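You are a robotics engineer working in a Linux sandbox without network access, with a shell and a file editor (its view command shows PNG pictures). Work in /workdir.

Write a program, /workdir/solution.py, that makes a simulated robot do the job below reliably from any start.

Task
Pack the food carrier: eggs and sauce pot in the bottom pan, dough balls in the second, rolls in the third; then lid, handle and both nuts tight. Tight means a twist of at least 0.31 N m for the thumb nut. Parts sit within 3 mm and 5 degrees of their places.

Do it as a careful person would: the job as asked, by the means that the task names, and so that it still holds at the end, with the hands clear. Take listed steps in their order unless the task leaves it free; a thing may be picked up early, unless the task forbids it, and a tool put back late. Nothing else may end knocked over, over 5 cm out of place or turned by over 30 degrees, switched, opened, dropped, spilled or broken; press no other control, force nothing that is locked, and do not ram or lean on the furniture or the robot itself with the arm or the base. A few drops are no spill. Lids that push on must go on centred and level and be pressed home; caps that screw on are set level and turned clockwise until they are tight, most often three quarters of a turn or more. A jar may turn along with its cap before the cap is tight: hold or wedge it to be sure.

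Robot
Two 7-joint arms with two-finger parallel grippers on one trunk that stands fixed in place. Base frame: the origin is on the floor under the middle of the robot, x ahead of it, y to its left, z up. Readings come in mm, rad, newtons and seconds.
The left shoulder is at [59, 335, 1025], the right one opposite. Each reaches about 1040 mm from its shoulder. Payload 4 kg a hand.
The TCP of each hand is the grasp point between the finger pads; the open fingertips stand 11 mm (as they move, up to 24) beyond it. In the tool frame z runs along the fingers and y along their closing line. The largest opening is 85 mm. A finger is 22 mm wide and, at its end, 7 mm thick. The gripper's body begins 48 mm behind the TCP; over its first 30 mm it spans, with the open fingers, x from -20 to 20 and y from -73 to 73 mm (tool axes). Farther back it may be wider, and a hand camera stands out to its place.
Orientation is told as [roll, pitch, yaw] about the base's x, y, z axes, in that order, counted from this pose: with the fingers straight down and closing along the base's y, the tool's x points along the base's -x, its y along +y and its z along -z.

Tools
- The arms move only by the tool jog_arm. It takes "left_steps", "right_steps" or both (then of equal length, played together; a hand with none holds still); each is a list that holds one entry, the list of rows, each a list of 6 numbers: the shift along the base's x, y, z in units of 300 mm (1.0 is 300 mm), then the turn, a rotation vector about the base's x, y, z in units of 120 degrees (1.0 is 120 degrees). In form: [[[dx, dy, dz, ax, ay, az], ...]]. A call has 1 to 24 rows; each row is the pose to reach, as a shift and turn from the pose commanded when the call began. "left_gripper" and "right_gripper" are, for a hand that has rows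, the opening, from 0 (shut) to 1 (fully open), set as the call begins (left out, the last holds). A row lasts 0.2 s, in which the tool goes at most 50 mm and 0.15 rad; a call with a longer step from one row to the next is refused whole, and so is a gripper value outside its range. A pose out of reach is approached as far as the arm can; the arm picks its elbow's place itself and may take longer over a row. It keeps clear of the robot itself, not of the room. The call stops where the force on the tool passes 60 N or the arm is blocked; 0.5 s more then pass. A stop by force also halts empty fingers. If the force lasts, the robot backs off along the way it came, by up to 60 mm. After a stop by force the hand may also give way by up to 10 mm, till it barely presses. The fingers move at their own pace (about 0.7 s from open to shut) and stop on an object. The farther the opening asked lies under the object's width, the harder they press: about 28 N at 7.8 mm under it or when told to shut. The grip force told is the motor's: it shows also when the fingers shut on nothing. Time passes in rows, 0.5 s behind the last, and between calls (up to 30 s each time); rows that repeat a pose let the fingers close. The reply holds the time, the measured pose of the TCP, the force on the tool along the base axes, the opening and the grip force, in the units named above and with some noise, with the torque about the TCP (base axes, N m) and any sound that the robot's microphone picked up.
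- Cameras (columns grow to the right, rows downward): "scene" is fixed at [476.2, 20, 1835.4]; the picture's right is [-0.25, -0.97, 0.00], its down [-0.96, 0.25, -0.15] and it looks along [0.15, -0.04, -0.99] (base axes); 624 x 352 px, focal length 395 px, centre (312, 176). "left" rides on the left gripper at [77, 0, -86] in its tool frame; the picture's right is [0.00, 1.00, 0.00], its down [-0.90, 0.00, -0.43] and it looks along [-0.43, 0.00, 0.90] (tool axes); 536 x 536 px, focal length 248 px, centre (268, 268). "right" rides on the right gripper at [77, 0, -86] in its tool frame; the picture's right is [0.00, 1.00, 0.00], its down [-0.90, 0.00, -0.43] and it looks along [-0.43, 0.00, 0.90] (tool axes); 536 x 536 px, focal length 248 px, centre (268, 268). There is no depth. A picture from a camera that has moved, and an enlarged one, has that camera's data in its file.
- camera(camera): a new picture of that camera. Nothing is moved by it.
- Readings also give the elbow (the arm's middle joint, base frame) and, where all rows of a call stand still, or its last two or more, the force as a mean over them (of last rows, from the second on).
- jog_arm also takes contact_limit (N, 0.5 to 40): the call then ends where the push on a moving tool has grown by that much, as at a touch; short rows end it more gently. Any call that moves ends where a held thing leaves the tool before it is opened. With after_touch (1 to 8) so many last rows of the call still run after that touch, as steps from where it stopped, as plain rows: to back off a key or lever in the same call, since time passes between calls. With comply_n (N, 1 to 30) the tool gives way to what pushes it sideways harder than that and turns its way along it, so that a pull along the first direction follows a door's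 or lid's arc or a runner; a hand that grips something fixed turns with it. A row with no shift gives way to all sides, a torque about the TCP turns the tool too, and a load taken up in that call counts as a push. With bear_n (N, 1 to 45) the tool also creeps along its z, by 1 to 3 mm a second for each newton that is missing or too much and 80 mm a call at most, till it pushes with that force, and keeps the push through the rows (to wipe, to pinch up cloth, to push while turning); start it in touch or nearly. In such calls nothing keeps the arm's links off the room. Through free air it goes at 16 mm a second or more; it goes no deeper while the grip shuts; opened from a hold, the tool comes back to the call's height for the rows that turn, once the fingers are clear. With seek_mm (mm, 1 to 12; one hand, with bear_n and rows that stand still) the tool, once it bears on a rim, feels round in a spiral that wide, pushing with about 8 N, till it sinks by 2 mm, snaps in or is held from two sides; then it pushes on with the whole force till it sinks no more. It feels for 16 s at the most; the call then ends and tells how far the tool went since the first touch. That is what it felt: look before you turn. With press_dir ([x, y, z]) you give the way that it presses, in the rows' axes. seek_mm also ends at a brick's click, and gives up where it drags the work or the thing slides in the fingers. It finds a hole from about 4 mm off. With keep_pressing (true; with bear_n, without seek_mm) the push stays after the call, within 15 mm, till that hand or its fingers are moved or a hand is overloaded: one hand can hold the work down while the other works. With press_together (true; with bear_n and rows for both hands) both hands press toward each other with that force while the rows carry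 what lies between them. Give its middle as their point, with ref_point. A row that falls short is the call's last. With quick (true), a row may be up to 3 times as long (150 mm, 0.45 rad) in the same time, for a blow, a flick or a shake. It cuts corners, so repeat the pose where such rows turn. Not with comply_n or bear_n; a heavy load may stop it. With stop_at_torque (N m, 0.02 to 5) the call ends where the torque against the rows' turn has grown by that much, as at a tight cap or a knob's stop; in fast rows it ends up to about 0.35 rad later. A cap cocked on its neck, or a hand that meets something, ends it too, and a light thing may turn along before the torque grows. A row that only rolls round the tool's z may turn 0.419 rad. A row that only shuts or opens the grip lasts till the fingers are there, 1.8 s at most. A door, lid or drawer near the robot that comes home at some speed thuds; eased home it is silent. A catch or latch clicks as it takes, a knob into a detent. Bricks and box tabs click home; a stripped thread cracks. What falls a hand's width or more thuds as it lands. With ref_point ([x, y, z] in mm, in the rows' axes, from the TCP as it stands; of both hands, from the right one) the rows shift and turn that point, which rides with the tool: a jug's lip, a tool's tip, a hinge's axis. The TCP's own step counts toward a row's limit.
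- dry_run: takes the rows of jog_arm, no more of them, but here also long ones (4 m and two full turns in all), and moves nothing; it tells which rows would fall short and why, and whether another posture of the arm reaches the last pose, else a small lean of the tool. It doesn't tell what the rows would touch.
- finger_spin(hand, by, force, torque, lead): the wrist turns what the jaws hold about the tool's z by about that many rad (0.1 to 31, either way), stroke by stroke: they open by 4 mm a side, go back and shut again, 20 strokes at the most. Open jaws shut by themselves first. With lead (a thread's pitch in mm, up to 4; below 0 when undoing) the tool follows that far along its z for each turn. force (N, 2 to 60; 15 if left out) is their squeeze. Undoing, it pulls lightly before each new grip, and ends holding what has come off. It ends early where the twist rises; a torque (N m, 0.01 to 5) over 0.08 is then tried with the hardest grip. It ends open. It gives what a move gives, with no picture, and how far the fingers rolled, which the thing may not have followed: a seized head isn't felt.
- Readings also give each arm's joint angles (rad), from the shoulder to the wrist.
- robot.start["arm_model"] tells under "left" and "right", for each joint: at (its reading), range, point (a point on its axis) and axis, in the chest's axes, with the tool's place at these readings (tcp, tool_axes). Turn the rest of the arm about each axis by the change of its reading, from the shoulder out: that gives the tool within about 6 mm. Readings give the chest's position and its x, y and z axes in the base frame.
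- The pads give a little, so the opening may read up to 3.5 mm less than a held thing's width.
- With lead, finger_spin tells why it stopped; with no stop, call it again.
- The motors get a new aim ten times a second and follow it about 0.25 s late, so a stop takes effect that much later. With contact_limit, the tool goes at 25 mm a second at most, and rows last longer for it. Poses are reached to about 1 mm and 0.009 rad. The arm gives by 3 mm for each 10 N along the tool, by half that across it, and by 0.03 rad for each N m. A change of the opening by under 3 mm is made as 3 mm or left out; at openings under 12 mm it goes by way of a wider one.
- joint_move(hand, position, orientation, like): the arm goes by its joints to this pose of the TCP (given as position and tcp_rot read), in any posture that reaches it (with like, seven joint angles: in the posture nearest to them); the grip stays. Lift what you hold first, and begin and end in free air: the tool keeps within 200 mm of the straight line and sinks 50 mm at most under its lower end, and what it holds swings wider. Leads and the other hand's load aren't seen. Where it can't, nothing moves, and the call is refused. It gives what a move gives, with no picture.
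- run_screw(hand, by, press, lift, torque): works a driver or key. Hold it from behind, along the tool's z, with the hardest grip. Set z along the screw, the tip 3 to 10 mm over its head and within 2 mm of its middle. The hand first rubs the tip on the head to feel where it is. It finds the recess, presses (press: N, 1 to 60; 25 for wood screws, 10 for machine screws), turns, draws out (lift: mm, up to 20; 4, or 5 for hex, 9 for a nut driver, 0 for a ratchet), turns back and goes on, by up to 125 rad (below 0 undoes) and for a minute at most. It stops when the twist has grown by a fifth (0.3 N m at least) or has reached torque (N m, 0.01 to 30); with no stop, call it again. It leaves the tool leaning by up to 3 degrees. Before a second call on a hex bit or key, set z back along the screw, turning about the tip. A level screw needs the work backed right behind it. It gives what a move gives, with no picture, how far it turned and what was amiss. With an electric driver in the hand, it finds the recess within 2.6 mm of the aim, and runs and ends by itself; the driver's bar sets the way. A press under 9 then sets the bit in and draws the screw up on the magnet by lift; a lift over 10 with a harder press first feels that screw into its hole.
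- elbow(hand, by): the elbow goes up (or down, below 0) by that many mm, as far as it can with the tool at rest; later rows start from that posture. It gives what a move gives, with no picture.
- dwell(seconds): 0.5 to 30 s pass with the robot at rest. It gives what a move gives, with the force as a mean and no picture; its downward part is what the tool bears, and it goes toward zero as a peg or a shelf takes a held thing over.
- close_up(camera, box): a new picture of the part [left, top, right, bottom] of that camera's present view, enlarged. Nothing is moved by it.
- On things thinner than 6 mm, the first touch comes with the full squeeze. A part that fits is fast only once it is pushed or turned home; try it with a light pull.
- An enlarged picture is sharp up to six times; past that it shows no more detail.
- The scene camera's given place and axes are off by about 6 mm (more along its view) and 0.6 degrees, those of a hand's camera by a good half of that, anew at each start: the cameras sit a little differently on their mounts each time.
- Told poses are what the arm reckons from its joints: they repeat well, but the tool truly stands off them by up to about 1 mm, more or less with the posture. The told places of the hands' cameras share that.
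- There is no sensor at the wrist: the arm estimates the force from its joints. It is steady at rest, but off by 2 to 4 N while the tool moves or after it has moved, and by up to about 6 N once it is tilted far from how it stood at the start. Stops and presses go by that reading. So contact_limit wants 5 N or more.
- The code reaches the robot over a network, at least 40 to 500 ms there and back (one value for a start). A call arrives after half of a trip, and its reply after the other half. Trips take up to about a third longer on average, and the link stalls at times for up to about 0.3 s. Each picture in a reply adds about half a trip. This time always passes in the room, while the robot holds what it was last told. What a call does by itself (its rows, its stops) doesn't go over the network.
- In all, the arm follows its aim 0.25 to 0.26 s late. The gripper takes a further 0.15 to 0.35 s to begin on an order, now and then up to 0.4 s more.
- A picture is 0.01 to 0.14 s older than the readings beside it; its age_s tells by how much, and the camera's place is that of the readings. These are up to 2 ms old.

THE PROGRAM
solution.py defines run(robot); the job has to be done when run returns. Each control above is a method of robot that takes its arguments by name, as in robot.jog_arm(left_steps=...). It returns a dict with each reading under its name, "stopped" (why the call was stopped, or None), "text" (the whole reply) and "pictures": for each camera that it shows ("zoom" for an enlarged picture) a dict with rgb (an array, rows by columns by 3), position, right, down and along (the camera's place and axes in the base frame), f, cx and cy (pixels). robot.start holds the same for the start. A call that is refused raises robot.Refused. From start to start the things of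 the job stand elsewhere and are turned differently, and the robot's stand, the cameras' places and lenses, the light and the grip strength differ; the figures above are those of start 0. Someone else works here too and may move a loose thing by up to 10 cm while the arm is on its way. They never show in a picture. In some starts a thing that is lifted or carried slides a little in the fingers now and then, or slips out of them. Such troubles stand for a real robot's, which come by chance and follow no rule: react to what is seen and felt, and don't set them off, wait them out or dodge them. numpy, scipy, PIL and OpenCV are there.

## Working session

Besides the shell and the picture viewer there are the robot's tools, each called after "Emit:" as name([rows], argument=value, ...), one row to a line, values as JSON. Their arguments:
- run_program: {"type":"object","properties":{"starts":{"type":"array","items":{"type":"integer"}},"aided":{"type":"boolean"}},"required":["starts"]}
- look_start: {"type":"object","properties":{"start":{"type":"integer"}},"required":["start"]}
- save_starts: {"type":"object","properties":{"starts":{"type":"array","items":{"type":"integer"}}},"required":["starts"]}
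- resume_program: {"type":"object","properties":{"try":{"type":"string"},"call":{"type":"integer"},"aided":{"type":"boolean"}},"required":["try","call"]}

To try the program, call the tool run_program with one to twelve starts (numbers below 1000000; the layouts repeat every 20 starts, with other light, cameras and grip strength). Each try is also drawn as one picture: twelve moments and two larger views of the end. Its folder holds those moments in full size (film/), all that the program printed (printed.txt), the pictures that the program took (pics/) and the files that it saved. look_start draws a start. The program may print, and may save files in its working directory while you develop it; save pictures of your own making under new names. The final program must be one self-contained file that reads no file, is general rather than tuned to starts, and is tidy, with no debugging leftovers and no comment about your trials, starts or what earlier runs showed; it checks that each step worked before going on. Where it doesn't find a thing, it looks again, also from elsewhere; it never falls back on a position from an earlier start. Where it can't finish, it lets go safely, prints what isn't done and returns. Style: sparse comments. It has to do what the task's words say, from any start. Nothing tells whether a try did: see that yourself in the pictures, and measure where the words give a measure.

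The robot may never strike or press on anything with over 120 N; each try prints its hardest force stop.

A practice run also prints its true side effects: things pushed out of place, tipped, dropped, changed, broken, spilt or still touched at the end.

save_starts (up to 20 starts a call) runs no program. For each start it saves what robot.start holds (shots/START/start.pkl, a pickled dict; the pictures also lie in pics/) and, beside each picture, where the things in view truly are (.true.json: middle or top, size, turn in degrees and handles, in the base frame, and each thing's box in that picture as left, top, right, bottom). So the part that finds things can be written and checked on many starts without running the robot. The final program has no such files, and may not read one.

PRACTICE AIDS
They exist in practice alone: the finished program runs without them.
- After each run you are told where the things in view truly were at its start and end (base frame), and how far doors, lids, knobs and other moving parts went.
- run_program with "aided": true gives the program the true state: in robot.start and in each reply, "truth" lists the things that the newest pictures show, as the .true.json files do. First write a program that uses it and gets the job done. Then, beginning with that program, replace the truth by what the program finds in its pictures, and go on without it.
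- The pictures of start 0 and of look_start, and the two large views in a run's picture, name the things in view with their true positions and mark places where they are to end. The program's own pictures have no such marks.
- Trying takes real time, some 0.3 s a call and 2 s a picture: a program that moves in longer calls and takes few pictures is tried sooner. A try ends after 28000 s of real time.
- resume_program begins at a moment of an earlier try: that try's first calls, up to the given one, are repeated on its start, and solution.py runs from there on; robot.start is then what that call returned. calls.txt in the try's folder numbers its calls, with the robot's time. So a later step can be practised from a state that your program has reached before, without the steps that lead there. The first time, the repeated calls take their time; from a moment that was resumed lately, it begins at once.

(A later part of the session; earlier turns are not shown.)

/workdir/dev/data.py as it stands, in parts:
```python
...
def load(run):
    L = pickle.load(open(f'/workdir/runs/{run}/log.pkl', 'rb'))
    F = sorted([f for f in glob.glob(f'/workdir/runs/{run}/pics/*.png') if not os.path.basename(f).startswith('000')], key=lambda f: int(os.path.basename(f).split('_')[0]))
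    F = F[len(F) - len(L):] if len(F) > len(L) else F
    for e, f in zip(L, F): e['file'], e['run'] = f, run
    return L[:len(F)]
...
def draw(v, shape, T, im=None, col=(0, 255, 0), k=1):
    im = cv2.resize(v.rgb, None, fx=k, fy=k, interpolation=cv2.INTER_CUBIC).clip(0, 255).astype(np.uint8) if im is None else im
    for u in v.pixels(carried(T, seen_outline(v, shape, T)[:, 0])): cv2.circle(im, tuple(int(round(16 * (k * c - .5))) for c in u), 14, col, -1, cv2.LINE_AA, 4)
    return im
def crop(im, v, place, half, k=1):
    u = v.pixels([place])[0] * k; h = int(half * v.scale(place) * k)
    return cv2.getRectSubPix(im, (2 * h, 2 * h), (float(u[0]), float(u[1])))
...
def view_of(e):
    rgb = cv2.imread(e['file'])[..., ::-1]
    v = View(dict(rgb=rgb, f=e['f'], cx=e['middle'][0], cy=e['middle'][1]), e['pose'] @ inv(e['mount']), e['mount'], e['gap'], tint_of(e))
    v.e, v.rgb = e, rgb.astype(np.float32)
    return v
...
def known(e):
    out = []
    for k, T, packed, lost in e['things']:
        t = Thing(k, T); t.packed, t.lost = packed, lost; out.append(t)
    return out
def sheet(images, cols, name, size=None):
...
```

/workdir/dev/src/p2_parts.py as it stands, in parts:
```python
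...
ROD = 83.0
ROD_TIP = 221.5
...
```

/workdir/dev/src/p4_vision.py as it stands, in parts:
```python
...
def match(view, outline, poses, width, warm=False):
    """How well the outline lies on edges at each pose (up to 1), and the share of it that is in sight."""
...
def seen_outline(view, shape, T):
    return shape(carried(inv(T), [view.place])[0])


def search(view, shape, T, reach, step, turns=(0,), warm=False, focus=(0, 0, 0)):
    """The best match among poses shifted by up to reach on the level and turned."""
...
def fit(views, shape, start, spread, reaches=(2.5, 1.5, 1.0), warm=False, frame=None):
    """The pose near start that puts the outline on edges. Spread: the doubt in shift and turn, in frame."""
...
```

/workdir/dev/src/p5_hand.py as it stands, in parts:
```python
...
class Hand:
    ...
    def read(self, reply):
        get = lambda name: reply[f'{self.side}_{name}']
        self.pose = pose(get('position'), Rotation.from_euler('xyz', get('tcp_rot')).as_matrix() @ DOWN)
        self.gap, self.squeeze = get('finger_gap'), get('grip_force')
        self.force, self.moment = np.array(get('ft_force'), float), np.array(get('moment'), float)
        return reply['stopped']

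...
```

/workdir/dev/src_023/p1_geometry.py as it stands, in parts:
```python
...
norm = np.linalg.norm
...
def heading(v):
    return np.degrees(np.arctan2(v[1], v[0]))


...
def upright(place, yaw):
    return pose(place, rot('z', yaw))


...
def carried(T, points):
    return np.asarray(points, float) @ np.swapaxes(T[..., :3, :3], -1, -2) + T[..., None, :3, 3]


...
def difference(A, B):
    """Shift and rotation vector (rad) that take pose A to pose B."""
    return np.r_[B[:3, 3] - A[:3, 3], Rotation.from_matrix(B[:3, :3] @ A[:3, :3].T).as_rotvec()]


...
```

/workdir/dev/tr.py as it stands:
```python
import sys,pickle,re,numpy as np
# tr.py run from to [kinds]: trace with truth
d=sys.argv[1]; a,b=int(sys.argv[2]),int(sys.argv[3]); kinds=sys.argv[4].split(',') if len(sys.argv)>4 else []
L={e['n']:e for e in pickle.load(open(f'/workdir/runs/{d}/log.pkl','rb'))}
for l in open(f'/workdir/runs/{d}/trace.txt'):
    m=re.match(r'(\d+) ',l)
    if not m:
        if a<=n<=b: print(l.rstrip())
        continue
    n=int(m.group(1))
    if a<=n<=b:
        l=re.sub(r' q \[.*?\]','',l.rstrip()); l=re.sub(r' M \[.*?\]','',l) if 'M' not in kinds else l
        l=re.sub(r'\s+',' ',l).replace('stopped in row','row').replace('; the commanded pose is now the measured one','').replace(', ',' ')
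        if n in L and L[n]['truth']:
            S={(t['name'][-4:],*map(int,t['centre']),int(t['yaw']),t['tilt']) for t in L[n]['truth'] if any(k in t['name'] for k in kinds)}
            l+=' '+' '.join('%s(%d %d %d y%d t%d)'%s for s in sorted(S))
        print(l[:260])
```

```bash
cd /workdir; python3 dev/tr.py 025_start27 176 186 pan,M | sed -E 's/stack_pan.//' | cut -c1-330; echo; python3 dev/tr.py 025_start27 86 96 pan,M | sed -E 's/stack_pan.//' | grep -v close_up| cut -c1-330; python3 - <<'EOF'
import cv2,glob,numpy as np
exec(open('/workdir/dev/data.py').read())
L=load('025_start27')
ims=[view_of(e).rgb for e in L if e['n'] in (186,)]+[cv2.imread('/workdir/runs/025_start27/film/11_1234s.png')[...,::-1]]
print([i.shape for i in ims]); sheet(ims,2,'a.png',700)
EOF
```

```text
176 None camera left thread_on/line_up/see_load/look  pan(789 39 818 y-90 t0)  pan(789 39 952 y-90 t0)  pan(789 40 839 y-90 t0)
177 273.4 jog l thread_on/lower 10 p [760.0 100.4 963.0] [ -0.5 26.1 -160.5] F [0.3 -1.0 -0.9] M [0.3 0.25 0.12] gap 4.9 32.4
178 None close_up left thread_on/see_load/look  pan(789 39 818 y-90 t0)  pan(789 40 839 y-90 t0)  pan(789 40 932 y-90 t0)
179 None camera left thread_on/see_load/look  pan(789 39 818 y-90 t0)  pan(789 40 839 y-90 t0)  pan(789 40 932 y-90 t0)
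180 277.0 jog l thread_on/sink_to/lower 11 p [761.1 100.8 902.5] [ 0.1 26.4 -160.5] F [-1.0 -1.0 5.7] M [0.19 -0.02 0.06] gap 4.9 32.3
181 None close_up left thread_on/sink_to/see_load/look  pan(789 39 818 y-90 t0)  pan(789 40 839 y-90 t0)  pan(790 40 873 y-90 t1)
182 None camera left thread_on/sink_to/see_load/look  pan(789 39 818 y-90 t0)  pan(789 40 839 y-90 t0)  pan(790 40 873 y-90 t1)
183 279.5 jog l leave_seated/let_go/set_gap 1 p [761.0 100.8 902.4] [ -0.1 26.4 -160.6] F [0.3 -1.5 1.3] M [0.15 0.13 0.13] gap 24.1 0.0
184 280.9 jog l leave_seated/rise 4 p [759.6 100.0 933.3] [ -0.4 26.1 -160.7] F [-0.6 0.5 0.5] M [0.02 0.09 -0.22] gap 24.1 0.1
185 283.5 jog l check_seat/view_from_above/travel 10 p [732.3 63.0 957.5] [ 0.1 25.5 157.9] F [-0.8 -2.2 0.2] M [0.25 -0.03 0.17] gap 24.1 0.0
186 None camera left check_seat/look  pan(789 39 818 y-90 t0)  pan(789 40 839 y-90 t0)  pan(790 39 872 y-90 t1)

86 None camera left thread_on/line_up/see_load/look  pan(629 305 757 y-90 t0)  pan(788 39 953 y-90 t1)  pan(789 40 839 y-90 t0)
87 145.5 jog l thread_on/lower 10 p [760.6 101.6 963.2] [ 0.3 25.4 -161.3] F [-1.1 -0.8 -0.5] M [0.19 0.1 0.13] gap 4.9 32.4
89 None camera left thread_on/see_load/look  pan(629 305 757 y-90 t0)  pan(788 39 932 y-90 t1)  pan(789 40 839 y-90 t0)
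90 151.3 jog l thread_on/sink_to/lower 20 p [761.2 100.9 849.9] [ 0.3 25.6 -161.3] F [-1.3 -0.6 4.1] M [0.19 0.18 0.13] gap 4.9 32.2
92 None camera left thread_on/sink_to/see_load/look  pan(629 305 757 y-90 t0)  pan(789 39 819 y-90 t1)  pan(789 40 839 y-90 t0)
93 153.8 jog l leave_seated/let_go/set_gap 1 p [761.3 101.0 850.0] [ 0.3 25.5 -161.3] F [-0.7 -1.4 0.7] M [0.12 -0.02 0.12] gap 24.1 0.1
94 155.2 jog l leave_seated/rise 4 p [760.8 101.3 882.1] [ 0.4 25.5 -161.3] F [-0.6 0.1 0.7] M [-0.03 -0.02 -0.11] gap 24.1 0.1
95 158.2 jog l check_seat/view_from_above/travel 12 p [731.1 61.9 904.3] [ -0.3 25.5 157.9] F [-0.5 -0.7 -0.3] M [0.13 0.1 0.0] gap 24.1 0.1
96 None camera left check_seat/look  pan(629 305 757 y-90 t0)  pan(789 39 818 y-90 t0)  pan(789 40 839 y-90 t0)
[(536, 536, 3), (400, 640, 3)]
```

View /workdir/runs/025_start27/film.png

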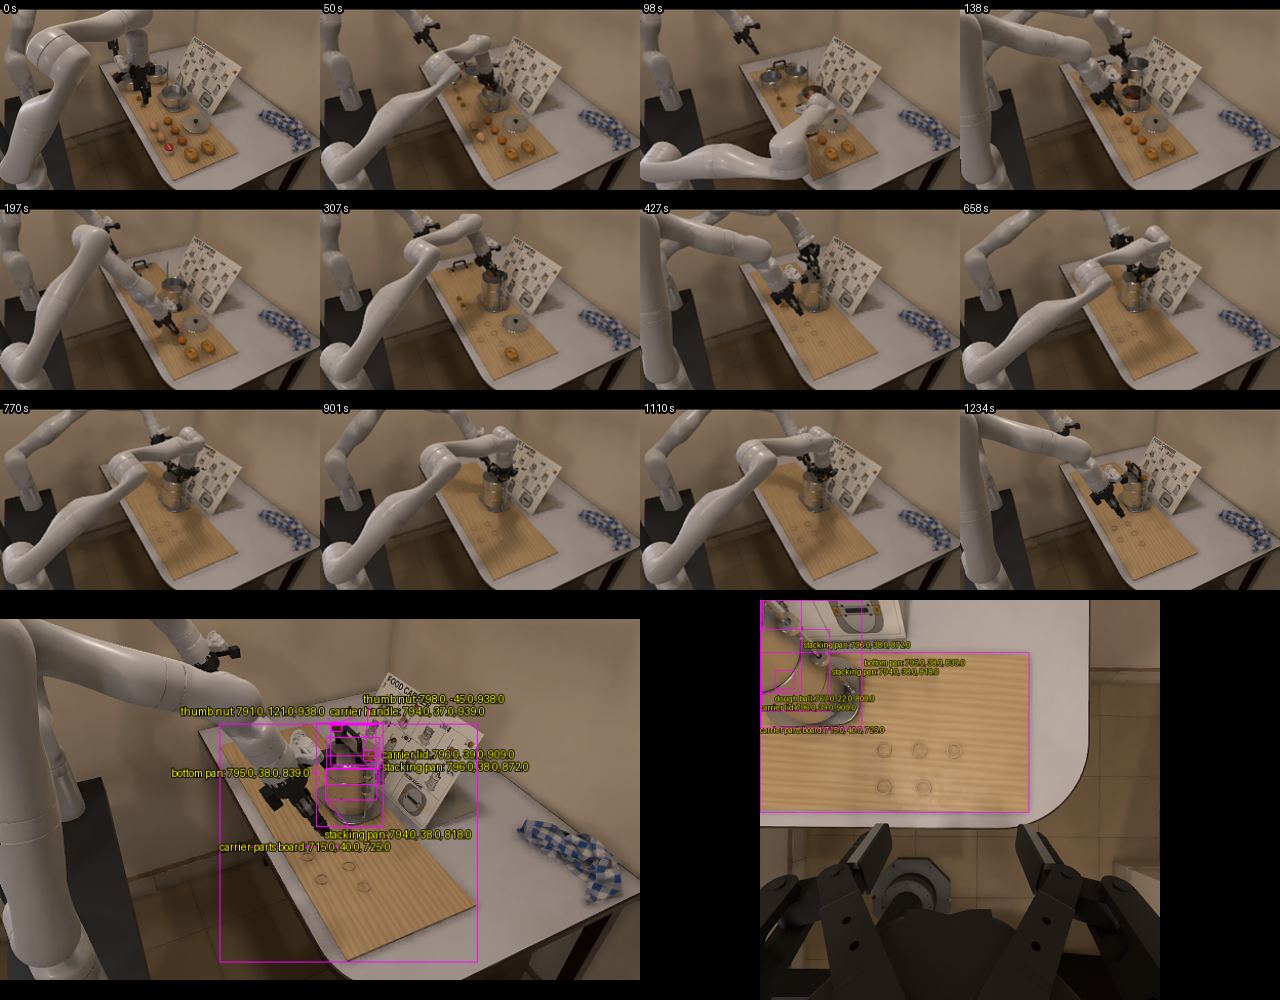

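```bash
cd /workdir; cat > dev/t_rods.py <<'EOF'
exec(open('/workdir/dev/data.py').read())
ims=[]
for run in sys.argv[1:]:
    L=load(run); out=[]
    for i,e in enumerate(L):
        if 'measure_carrier' in e['tag'] and e['zoom'] and L[i-1]['zoom']:
            V=[view_of(f) for f in L[i-1:i+1]]; C=[t for t in known(e) if t.kind=='carrier'][0]
            tips=[]
            for view, x in zip(V, (-ROD, ROD)):
                T = search(view, partial(tip_outline, [x]), C.pose, 4, 0.4, focus=(x, 0, ROD_TIP))
                tips.append(carried(T, [(x, 0, 0)])[0])
            shape = partial(tip_outline, (-ROD, ROD))
            T = upright(np.mean(tips, 0), heading(tips[1] - tips[0]))
            T = fit(V, shape, T, (3, 3, 3, 0, 0, 2), (1.5, 1, 0.6, 0.4))
            q=[match(view, seen_outline(view, partial(tip_outline, [x]), T), T, 2) for view,x in zip(V,(-ROD,ROD))]
            out.append('%d%s %.2f/%.2f d%.1f'%(e['n'],e['side'][0],q[0][0],q[1][0],norm(difference(C.pose,T)[:3])))
            if min(q[0][0],q[1][0])<0.3 and len(ims)<12:
                for v,x in zip(V,(-ROD,ROD)):
                    p=carried(T,[(x,0,ROD_TIP)])[0]
                    ims.append(np.hstack([crop(v.rgb,v,p,14),crop(draw(v,shape,T),v,p,14)]))
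    print(run,' | '.join(out))
if ims: sheet(ims,4,'rods.png',380)
EOF
python3 dev/t_rods.py 025_start{9,1,6,27,33,48,54,70}
```

```text
025_start9 10r 0.47/0.42 d1.0 | 66l 0.80/0.60 d0.9 | 162l 0.89/0.60 d0.6 | 237r 0.20/0.39 d1.6 | 247r 0.22/0.37 d2.4 | 257r 0.20/0.51 d2.7 | 267r 0.21/0.42 d2.2
025_start1 10r 0.81/0.62 d1.7 | 66l 0.85/0.53 d1.1 | 164l 0.90/0.55 d1.3 | 265r 0.90/0.64 d1.3 | 324l 0.91/0.82 d0.7 | 358l 0.64/0.68 d0.9 | 381r 0.71/0.62 d1.0
025_start6 10r 0.81/0.78 d1.7 | 66l 0.75/0.73 d0.7 | 179l 0.92/0.72 d1.0 | 249r 0.91/0.72 d1.4 | 275l 0.92/0.87 d0.6 | 306l 0.85/0.64 d0.7 | 339r 0.72/0.64 d0.5
025_start27 10r 0.67/0.67 d0.8 | 66l 0.83/0.57 d0.8 | 159l 0.92/0.59 d0.5 | 229r 0.90/0.66 d0.6 | 267l 0.92/0.84 d0.6 | 306l 0.83/0.58 d0.7 | 338r 0.68/0.58 d1.4
025_start33 10r 0.56/0.56 d1.5 | 66l 0.72/0.66 d1.0 | 165l 0.85/0.69 d1.8
025_start48 10r 0.67/0.63 d0.7 | 66l 0.84/0.51 d1.2 | 84l 0.84/0.54 d0.6 | 234l 0.89/0.55 d0.5 | 316r 0.88/0.62 d1.9 | 342l 0.90/0.83 d1.1 | 379l 0.78/0.64 d0.4 | 402r 0.71/0.58 d1.1
025_start54 10r 0.82/0.59 d1.5 | 66l 0.61/0.55 d0.8 | 160l 0.85/0.60 d0.8 | 236r 0.86/0.53 d1.5 | 262l 0.86/0.82 d1.1 | 291l 0.60/0.75 d1.2 | 314r 0.72/0.60 d1.2
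025_start70 10r 0.72/0.72 d0.8 | 66l 0.82/0.66 d1.9 | 156l 0.93/0.64 d1.2 | 232r 0.92/0.71 d2.2 | 265l 0.93/0.86 d2.6 | 373l 0.93/0.86 d0.9
```

View /workdir/tmp/rods.png

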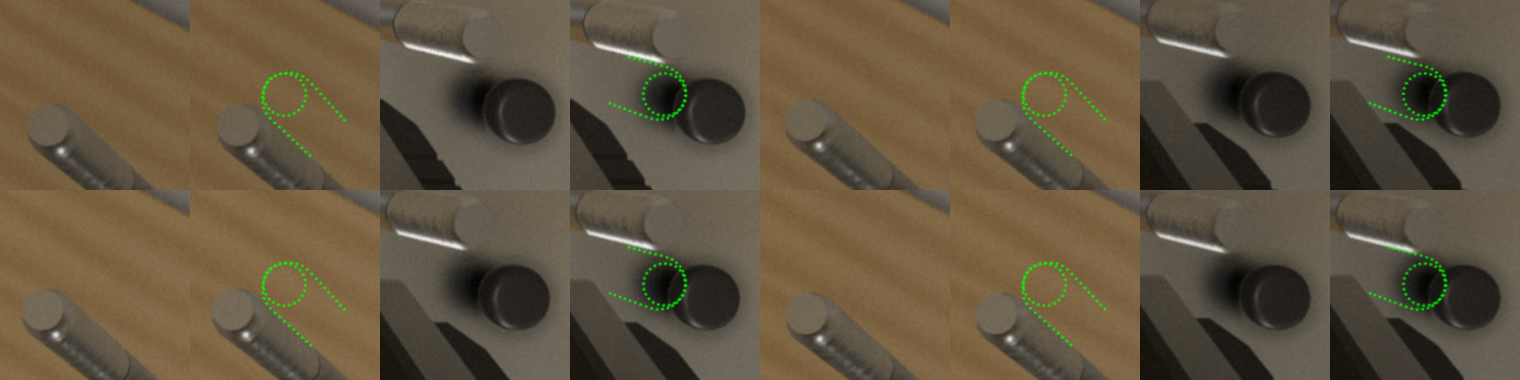

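```bash
cd /workdir; wc -l dev/src/*; cat dev/src/p1_geometry.py dev/src/p2_parts.py dev/src/p3_camera.py
```

```text
   90 dev/src/d_log.py
   97 dev/src/p1_geometry.py
  124 dev/src/p2_parts.py
  133 dev/src/p3_camera.py
  410 dev/src/p4_vision.py
  187 dev/src/p5_hand.py
  636 dev/src/p6_job.py
   92 dev/src/t4_truth.py
 1769 total
"""Packs a three-tier food carrier with two arms. Lengths in mm, angles in degrees."""
from functools import partial
from itertools import product, repeat

import cv2
import numpy as np
from scipy.optimize import least_squares
from scipy.spatial.transform import Rotation

# ---------------------------------------------------------------- geometry

UP = np.array([0.0, 0.0, 1.0])
DOWN = np.diag([-1.0, 1.0, -1.0])
norm = np.linalg.norm
inv = np.linalg.inv


class Trouble(Exception):
    """A step did not work out."""


def rot(axis, angle):
    return Rotation.from_euler(axis, angle, degrees=True).as_matrix()


def way(angle):
    a = np.radians(angle)
    return np.stack([np.cos(a), np.sin(a), 0 * a], -1)


def heading(v):
    return np.degrees(np.arctan2(v[1], v[0]))


def wrap(angle, period=360):
    return (angle + period / 2) % period - period / 2


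def pose(place=(0, 0, 0), axes=np.eye(3)):
    T = np.eye(4)
    T[:3, :3], T[:3, 3] = axes, place
    return T


def upright(place, yaw):
    return pose(place, rot('z', yaw))


def aim(yaw, pitch, roll=0):
    """Tool axes of a hand that leans by pitch toward yaw."""
    return rot('z', yaw) @ rot('x', roll) @ rot('y', pitch) @ DOWN


def shifted(T, by):
    T = np.array(T, float)
    T[..., :3, 3] += by
    return T


def at_height(T, z):
    return shifted(T, (z - T[2, 3]) * UP)


def carried(T, points):
    return np.asarray(points, float) @ np.swapaxes(T[..., :3, :3], -1, -2) + T[..., None, :3, 3]


def between(A, B, share):
    turn = Rotation.from_matrix(B[:3, :3] @ A[:3, :3].T).as_rotvec()
    return pose(A[:3, 3] + share * (B[:3, 3] - A[:3, 3]),
                Rotation.from_rotvec(share * turn).as_matrix() @ A[:3, :3])


def difference(A, B):
    """Shift and rotation vector (rad) that take pose A to pose B."""
    return np.r_[B[:3, 3] - A[:3, 3], Rotation.from_matrix(B[:3, :3] @ A[:3, :3].T).as_rotvec()]


def divided(poses, step):
    """The poses after the first, with steps short enough for a row."""
    out = []
    for A, B in zip(poses, poses[1:]):
        d = difference(A, B)
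        count = int(max(1, np.ceil(norm(d[:3]) / step), np.ceil(norm(d[3:]) / 0.14)))
        out += [between(A, B, (i + 1) / count) for i in range(count)]
    return out


def ring(radius, z, count=48, centre=(0, 0)):
    return way(np.arange(count) * 360 / count) * radius + [centre[0], centre[1], z]


def line(a, b, step):
    a, b = np.asarray(a, float), np.asarray(b, float)
    return np.linspace(a, b, int(norm(b - a) / step) + 2)


# ---------------------------------------------------------------- the parts
# A part's frame has its origin under its middle and x along its ears, bar or length.

ROD = 83.0
ROD_TIP = 221.5
FLOOR = 12.0
RIM = 70.1
BOTTOM_RIM = 65.5
PAN_HEIGHT = 58.0
NEST = 4.8
EAR_TOP = 40.0
LID_RIM = 71.3
LID_LIP = 6.0
LID_TOP = 8.5
BAR_TOP = 26.0
TUBE = 61.5
NUT_HEIGHT = 16.0
PITCH = 1.25
HOLE_TOP = {'pan': EAR_TOP, 'handle': BAR_TOP}


def rim_height(tier):
    return BOTTOM_RIM + tier * (PAN_HEIGHT - NEST)


def floor_height(tier):
    return rim_height(tier) - PAN_HEIGHT + 4 if tier else FLOOR


LID_SEAT = rim_height(2) - LID_LIP
HANDLE_SEAT = LID_SEAT + LID_TOP
NUT_SEAT = HANDLE_SEAT + BAR_TOP

# Half length, half width and height.
FOOD = {'egg': (27.5, 21, 42), 'pot': (21, 21, 39), 'ball': (22, 22, 40), 'roll': (35.5, 27, 40)}
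SOFT = ('ball', 'roll')

# Rounded prisms: middle along x, half length of the spine, radius, top, rounding of the top.
SOLIDS = {
    'egg': [(0, 6.5, 21, 42, 20)],
    'pot': [(0, 0, 21, 39, 0)],
    'ball': [(0, 0, 22, 40, 19)],
    'roll': [(0, 8.5, 27, 40, 15)],
    'nut': [(0, 0, 15, 16, 0)],
    'lid': [(0, 0, 71, 9, 0), (0, 0, 12, 28, 0)],
    'handle': [(0, 85, 17, 26, 0), (0, 42, 7, 70, 0)],
    'pan': [(-ROD, 0, 13.5, 40, 0), (ROD, 0, 13.5, 40, 0)],
    'carrier': [(0, 26, 72, 6, 0), (-ROD, 0, 4, ROD_TIP, 0), (ROD, 0, 4, ROD_TIP, 0)],
}
WALLS = {'pan': PAN_HEIGHT, 'carrier': BOTTOM_RIM}


class Thing:
    def __init__(self, kind, T):
        self.kind, self.pose = kind, T
        self.packed = self.lost = False

    @property
    def place(self):
        return self.pose[:3, 3]

    @property
    def yaw(self):
        return heading(self.pose[:3, 0])

    @property
    def height(self):
        return max([s[3] for s in SOLIDS[self.kind]] + [WALLS.get(self.kind, 0)])

    def distance(self, points):
        """Signed distance of points from the thing and from all that lies under it."""
        local = (points - self.place) @ rot('z', self.yaw)
        x, y, z = local[..., 0], local[..., 1], local[..., 2]
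        parts = [(np.hypot(np.maximum(abs(x - mid) - half, 0), y) - radius, z - top, rounding)
                 for mid, half, radius, top, rounding in SOLIDS[self.kind]]
        if self.kind in WALLS:
            parts.append((abs(np.hypot(x, y) - 69.5) - 1.5, z - WALLS[self.kind], 0))
        return np.min([np.hypot(np.maximum(a + r, 0), np.maximum(b + r, 0))
                       + np.minimum(np.maximum(a, b) + r, 0) - r for a, b, r in parts], 0)

    def hull(self):
        """Points round the thing, in its own frame."""
        points = [ring(70, z, 36) for z in (0, PAN_HEIGHT) if self.kind in WALLS]
        for mid, half, radius, top, _ in SOLIDS[self.kind]:
            points += [ring(radius, z, 16, (mid + x, 0)) for z in (0, top) for x in (-half, 0, half)]
        return np.vstack(points)


def clearance(points, things):
    """Least distance from the things, for each set of points."""
    least = np.full(points.shape[:-2], 60.0)
    low, high = points.reshape(-1, 3).min(0), points.reshape(-1, 3).max(0)
    for thing in things:
        if norm((thing.place - np.clip(thing.place, low, high))[:2]) < 160:
            least = np.minimum(least, thing.distance(points).min(-1))
    return least


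# ---------------------------------------------------------------- the gripper

def fingertip(gap):
    """How far the fingertips stand beyond the TCP."""
    return np.sqrt(57.5 ** 2 - (gap / 2 - 5.7) ** 2) - 32.8


def finger_slabs(gap):
    """One side of the gripper as slabs: half thickness in x, outline in y and z."""
    h, t = gap / 2, fingertip(gap)
    return [(11, [(h, t - 48), (h, t), (h + 7.5, t), (h + 13.3, t - 13), (h + 13.3, t - 39)]),
            (11, [(h + 13.3, t - 39), (h + 31, t - 48), (h + 31, t - 60), (62 + gap / 7, -88), (0, -95), (0, -48)]),
            (19, [(h, t - 48), (h + 14, t - 48), (30, -90), (5, -90)])]


def hand_points(gap):
    points = np.vstack([line((x, *a), (x, *b), step)
                        for (half, outline), step in zip(finger_slabs(gap), (7, 7, 20)) for x in (-half, half)
                        for a, b in zip(outline[:4], outline[1:5])])
    points = np.unique(points.round(3), axis=0)
    body = [ring(48, z, 18) for z in (-110, -150, -190, -230)]
    camera = [(x, y, z) for x in (60, 94) for y in (-17, 0, 17) for z in (-76, -100)]
    bar = [(77, y, z) for y in range(-48, 49, 16) for z in (-148, -178)]
    return np.vstack([points, points * [1, -1, 1], *body, camera, bar])


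# ---------------------------------------------------------------- the hand cameras

CAMERA = pose((76.8, 0, -85.85), rot('y', -25.5) @ rot('z', 90))
FOCAL, MIDDLE = 248.2, 268.0
CONTRAST = np.float32([1, 3, 1.5])

# Edges of one half of the open gripper in the tool frame, dark on the right as the camera sees them.
OUTLINE = np.array([
    [10.61, -49.13, 9.27, 10.18, -42.75, 9.74], [9.57, -42.67, 11.7, -7.93, -42.49, 11.09],
    [-10.22, -42.59, 8.79, -10.47, -42.61, -24.17], [17.14, -31.02, -46.59, 17.34, -21.15, -58.11],
    [10.64, -14.98, -47.84, 10.58, -8.22, -47.82], [10.52, -6.38, -48.19, 10.54, -1.56, -49.5],
    [7.58, -55.82, -22.22, 7.53, -55.76, -10.39], [7.61, -66.14, -32.56, 7.61, -60.98, -30.67]])


def sample(image, uv):
    flat = (uv.reshape(-1, 2) - 0.5).astype(np.float32)
    rows = np.resize(flat, (len(flat) // 256 + 1, 256, 2))
    values = cv2.remap(image, rows, None, cv2.INTER_LINEAR, borderMode=cv2.BORDER_REPLICATE)
    return values.reshape(-1, *image.shape[2:])[:len(flat)].reshape(uv.shape[:-1] + image.shape[2:])


def blur(image, sigma):
    return cv2.GaussianBlur(image, (0, 0), sigma)


def across(a, b):
    """Unit normals of the picture's lines from a to b."""
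    d = b - a
    return np.stack([d[..., 1], -d[..., 0]], -1) / np.maximum(norm(d, axis=-1), 1e-9)[..., None]


def peak(profiles, offsets):
    i = np.clip(profiles.argmax(1), 1, len(offsets) - 2)
    a, b, c = (profiles[np.arange(len(i)), i + k] for k in (-1, 0, 1))
    fine = np.clip(0.5 * (a - c) / np.minimum(a - 2 * b + c, -1e-9), -1, 1)
    return offsets[i] + fine * (offsets[1] - offsets[0]), b


def camera_mount(picture):
    """Where the camera truly sits on the hand, from its picture of the open gripper."""
    half = np.vstack([np.linspace(e[:3], e[3:], 6) for e in OUTLINE])
    along = np.repeat(OUTLINE[:, 3:] - OUTLINE[:, :3], 6, 0) * 0.01
    points = np.vstack([half, half * [1, -1, 1]])
    ahead = points + np.vstack([along, along * [-1, 1, -1]])
    grey = blur(picture['rgb'].astype(np.float32).mean(2), 0.6)

    def mount(m):
        return pose(CAMERA[:3, 3] + m[:3] + [0.2, 0, -0.15], CAMERA[:3, :3] @ Rotation.from_rotvec(m[3:6]).as_matrix())

    def pixels(points, m):
        local = carried(inv(mount(m)), points)
        return [picture['cx'], picture['cy']] + picture['f'] * local[..., :2] / local[..., 2:]

    m = np.zeros(7)
    normals = across(pixels(points, m), pixels(ahead, m))
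    shifts = np.stack(np.meshgrid(*[np.arange(-13, 13.1, 1)] * 3), -1).reshape(-1, 3)
    uv, soft = pixels(points - shifts[:, None], m), blur(np.log(grey + 20), 1.5)
    contrast = sample(soft, uv + 2.5 * normals) - sample(soft, uv - 2.5 * normals)
    m[:3] = shifts[np.clip(contrast, -0.5, 0.8).mean(1).argmax()]
    for reach in (4, 3, 2, 1.5, 1.5):
        uv = pixels(points, m)
        normals = across(uv, pixels(ahead, m))
        offsets = np.arange(-reach, reach + 0.01, 0.25)
        scan = uv[:, None] + normals[:, None] * offsets[:, None]
        side = across(0 * normals, normals)[:, None]
        slope = np.mean([sample(grey, scan + k * side + normals[:, None] / 2)
                         - sample(grey, scan + k * side - normals[:, None] / 2) for k in (-1, 0, 1)], 0)
        offset, strength = peak(slope, offsets)
        edges = uv + normals * offset[:, None]

        def misfit(m):
            r = (((pixels(points, m) - edges) * normals).sum(1) + m[6]) * (strength > 10) / 0.3
            return np.r_[np.sign(r) * np.sqrt(0.6 * np.log1p(r * r / 0.6)), m / [3, 3, 3, 0.005, 0.005, 0.005, 0.3]]

        m = least_squares(misfit, m, x_scale=[1, 1, 1, 0.01, 0.01, 0.01, 1], max_nfev=15).x
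    return mount(m)


class View:
    """A picture, the camera's pose for it, and which of its pixels the gripper leaves free."""

    def __init__(self, picture, tool, mount, gap, tint):
        self.pose = tool @ mount
        self.f, self.middle = picture['f'], np.array([picture['cx'], picture['cy']])
        self.zoom = self.f / FOCAL
        red, green, blue = np.log(blur(picture['rgb'].astype(np.float32), 0.7) + 8).transpose(2, 0, 1)
        # Lightness, redness and yellowness.
        self.tones = np.dstack([green, red - green, green - blue])
        self.tint = tint
        self.fields = {}
        free = np.ones(green.shape, np.uint8)
        for half, outline in finger_slabs(gap):
            for side in (-1, 1):
                corners = [(x, side * y, z) for x in (-half, half) for y, z in outline]
                cv2.fillConvexPoly(free, cv2.convexHull(self.pixels(carried(tool, corners)).astype(np.int32)), 0)
        size = int(5 * self.zoom ** 0.5) | 1
        self.free = cv2.erode(free, np.ones((size, size)), borderType=cv2.BORDER_CONSTANT,
                              borderValue=0).astype(np.float32)

    @property
    def place(self):
        return self.pose[:3, 3]

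    def pixels(self, points):
        local = (np.asarray(points, float) - self.place) @ self.pose[:3, :3]
        return self.middle + self.f * local[..., :2] / np.maximum(local[..., 2:], 1)

    def scale(self, place):
        """Pixels to the millimetre there."""
        return self.f / max((place - self.place) @ self.pose[:3, 2], 30)

    def sees(self, points):
        return sample(self.free, self.pixels(points)) > 0.99

    def colour(self, points):
        """Redness and yellowness, counted from the board's."""
        return sample(self.tones, self.pixels(points))[..., 1:] - self.tint

    def field(self, warm, width):
        """Edge directions, of up to unit length: of falling redness, or (doubled) of any change."""
        key = warm, max(round(2 * np.log2(width)), 0)
        if key not in self.fields:
            width = 2 ** (key[1] / 2)
            gy, gx = (g * width * CONTRAST for g in np.gradient(blur(self.tones, 0.7 * width), axis=(0, 1)))
            if warm:
                field = -np.dstack([gx[..., 1], gy[..., 1]]) / np.sqrt(gx ** 2 + gy ** 2 + 0.03 ** 2)[..., 1:2]
            else:
                xx, yy, xy = (blur(t.sum(2), 0.5 * width) for t in (gx * gx, gy * gy, gx * gy))
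                field = np.dstack([xx - yy, 2 * xy]) / (xx + yy + 0.035 ** 2)[..., None]
            self.fields[key] = np.dstack([field * self.free[..., None], self.free]).astype(np.float32)
        return self.fields[key]
```

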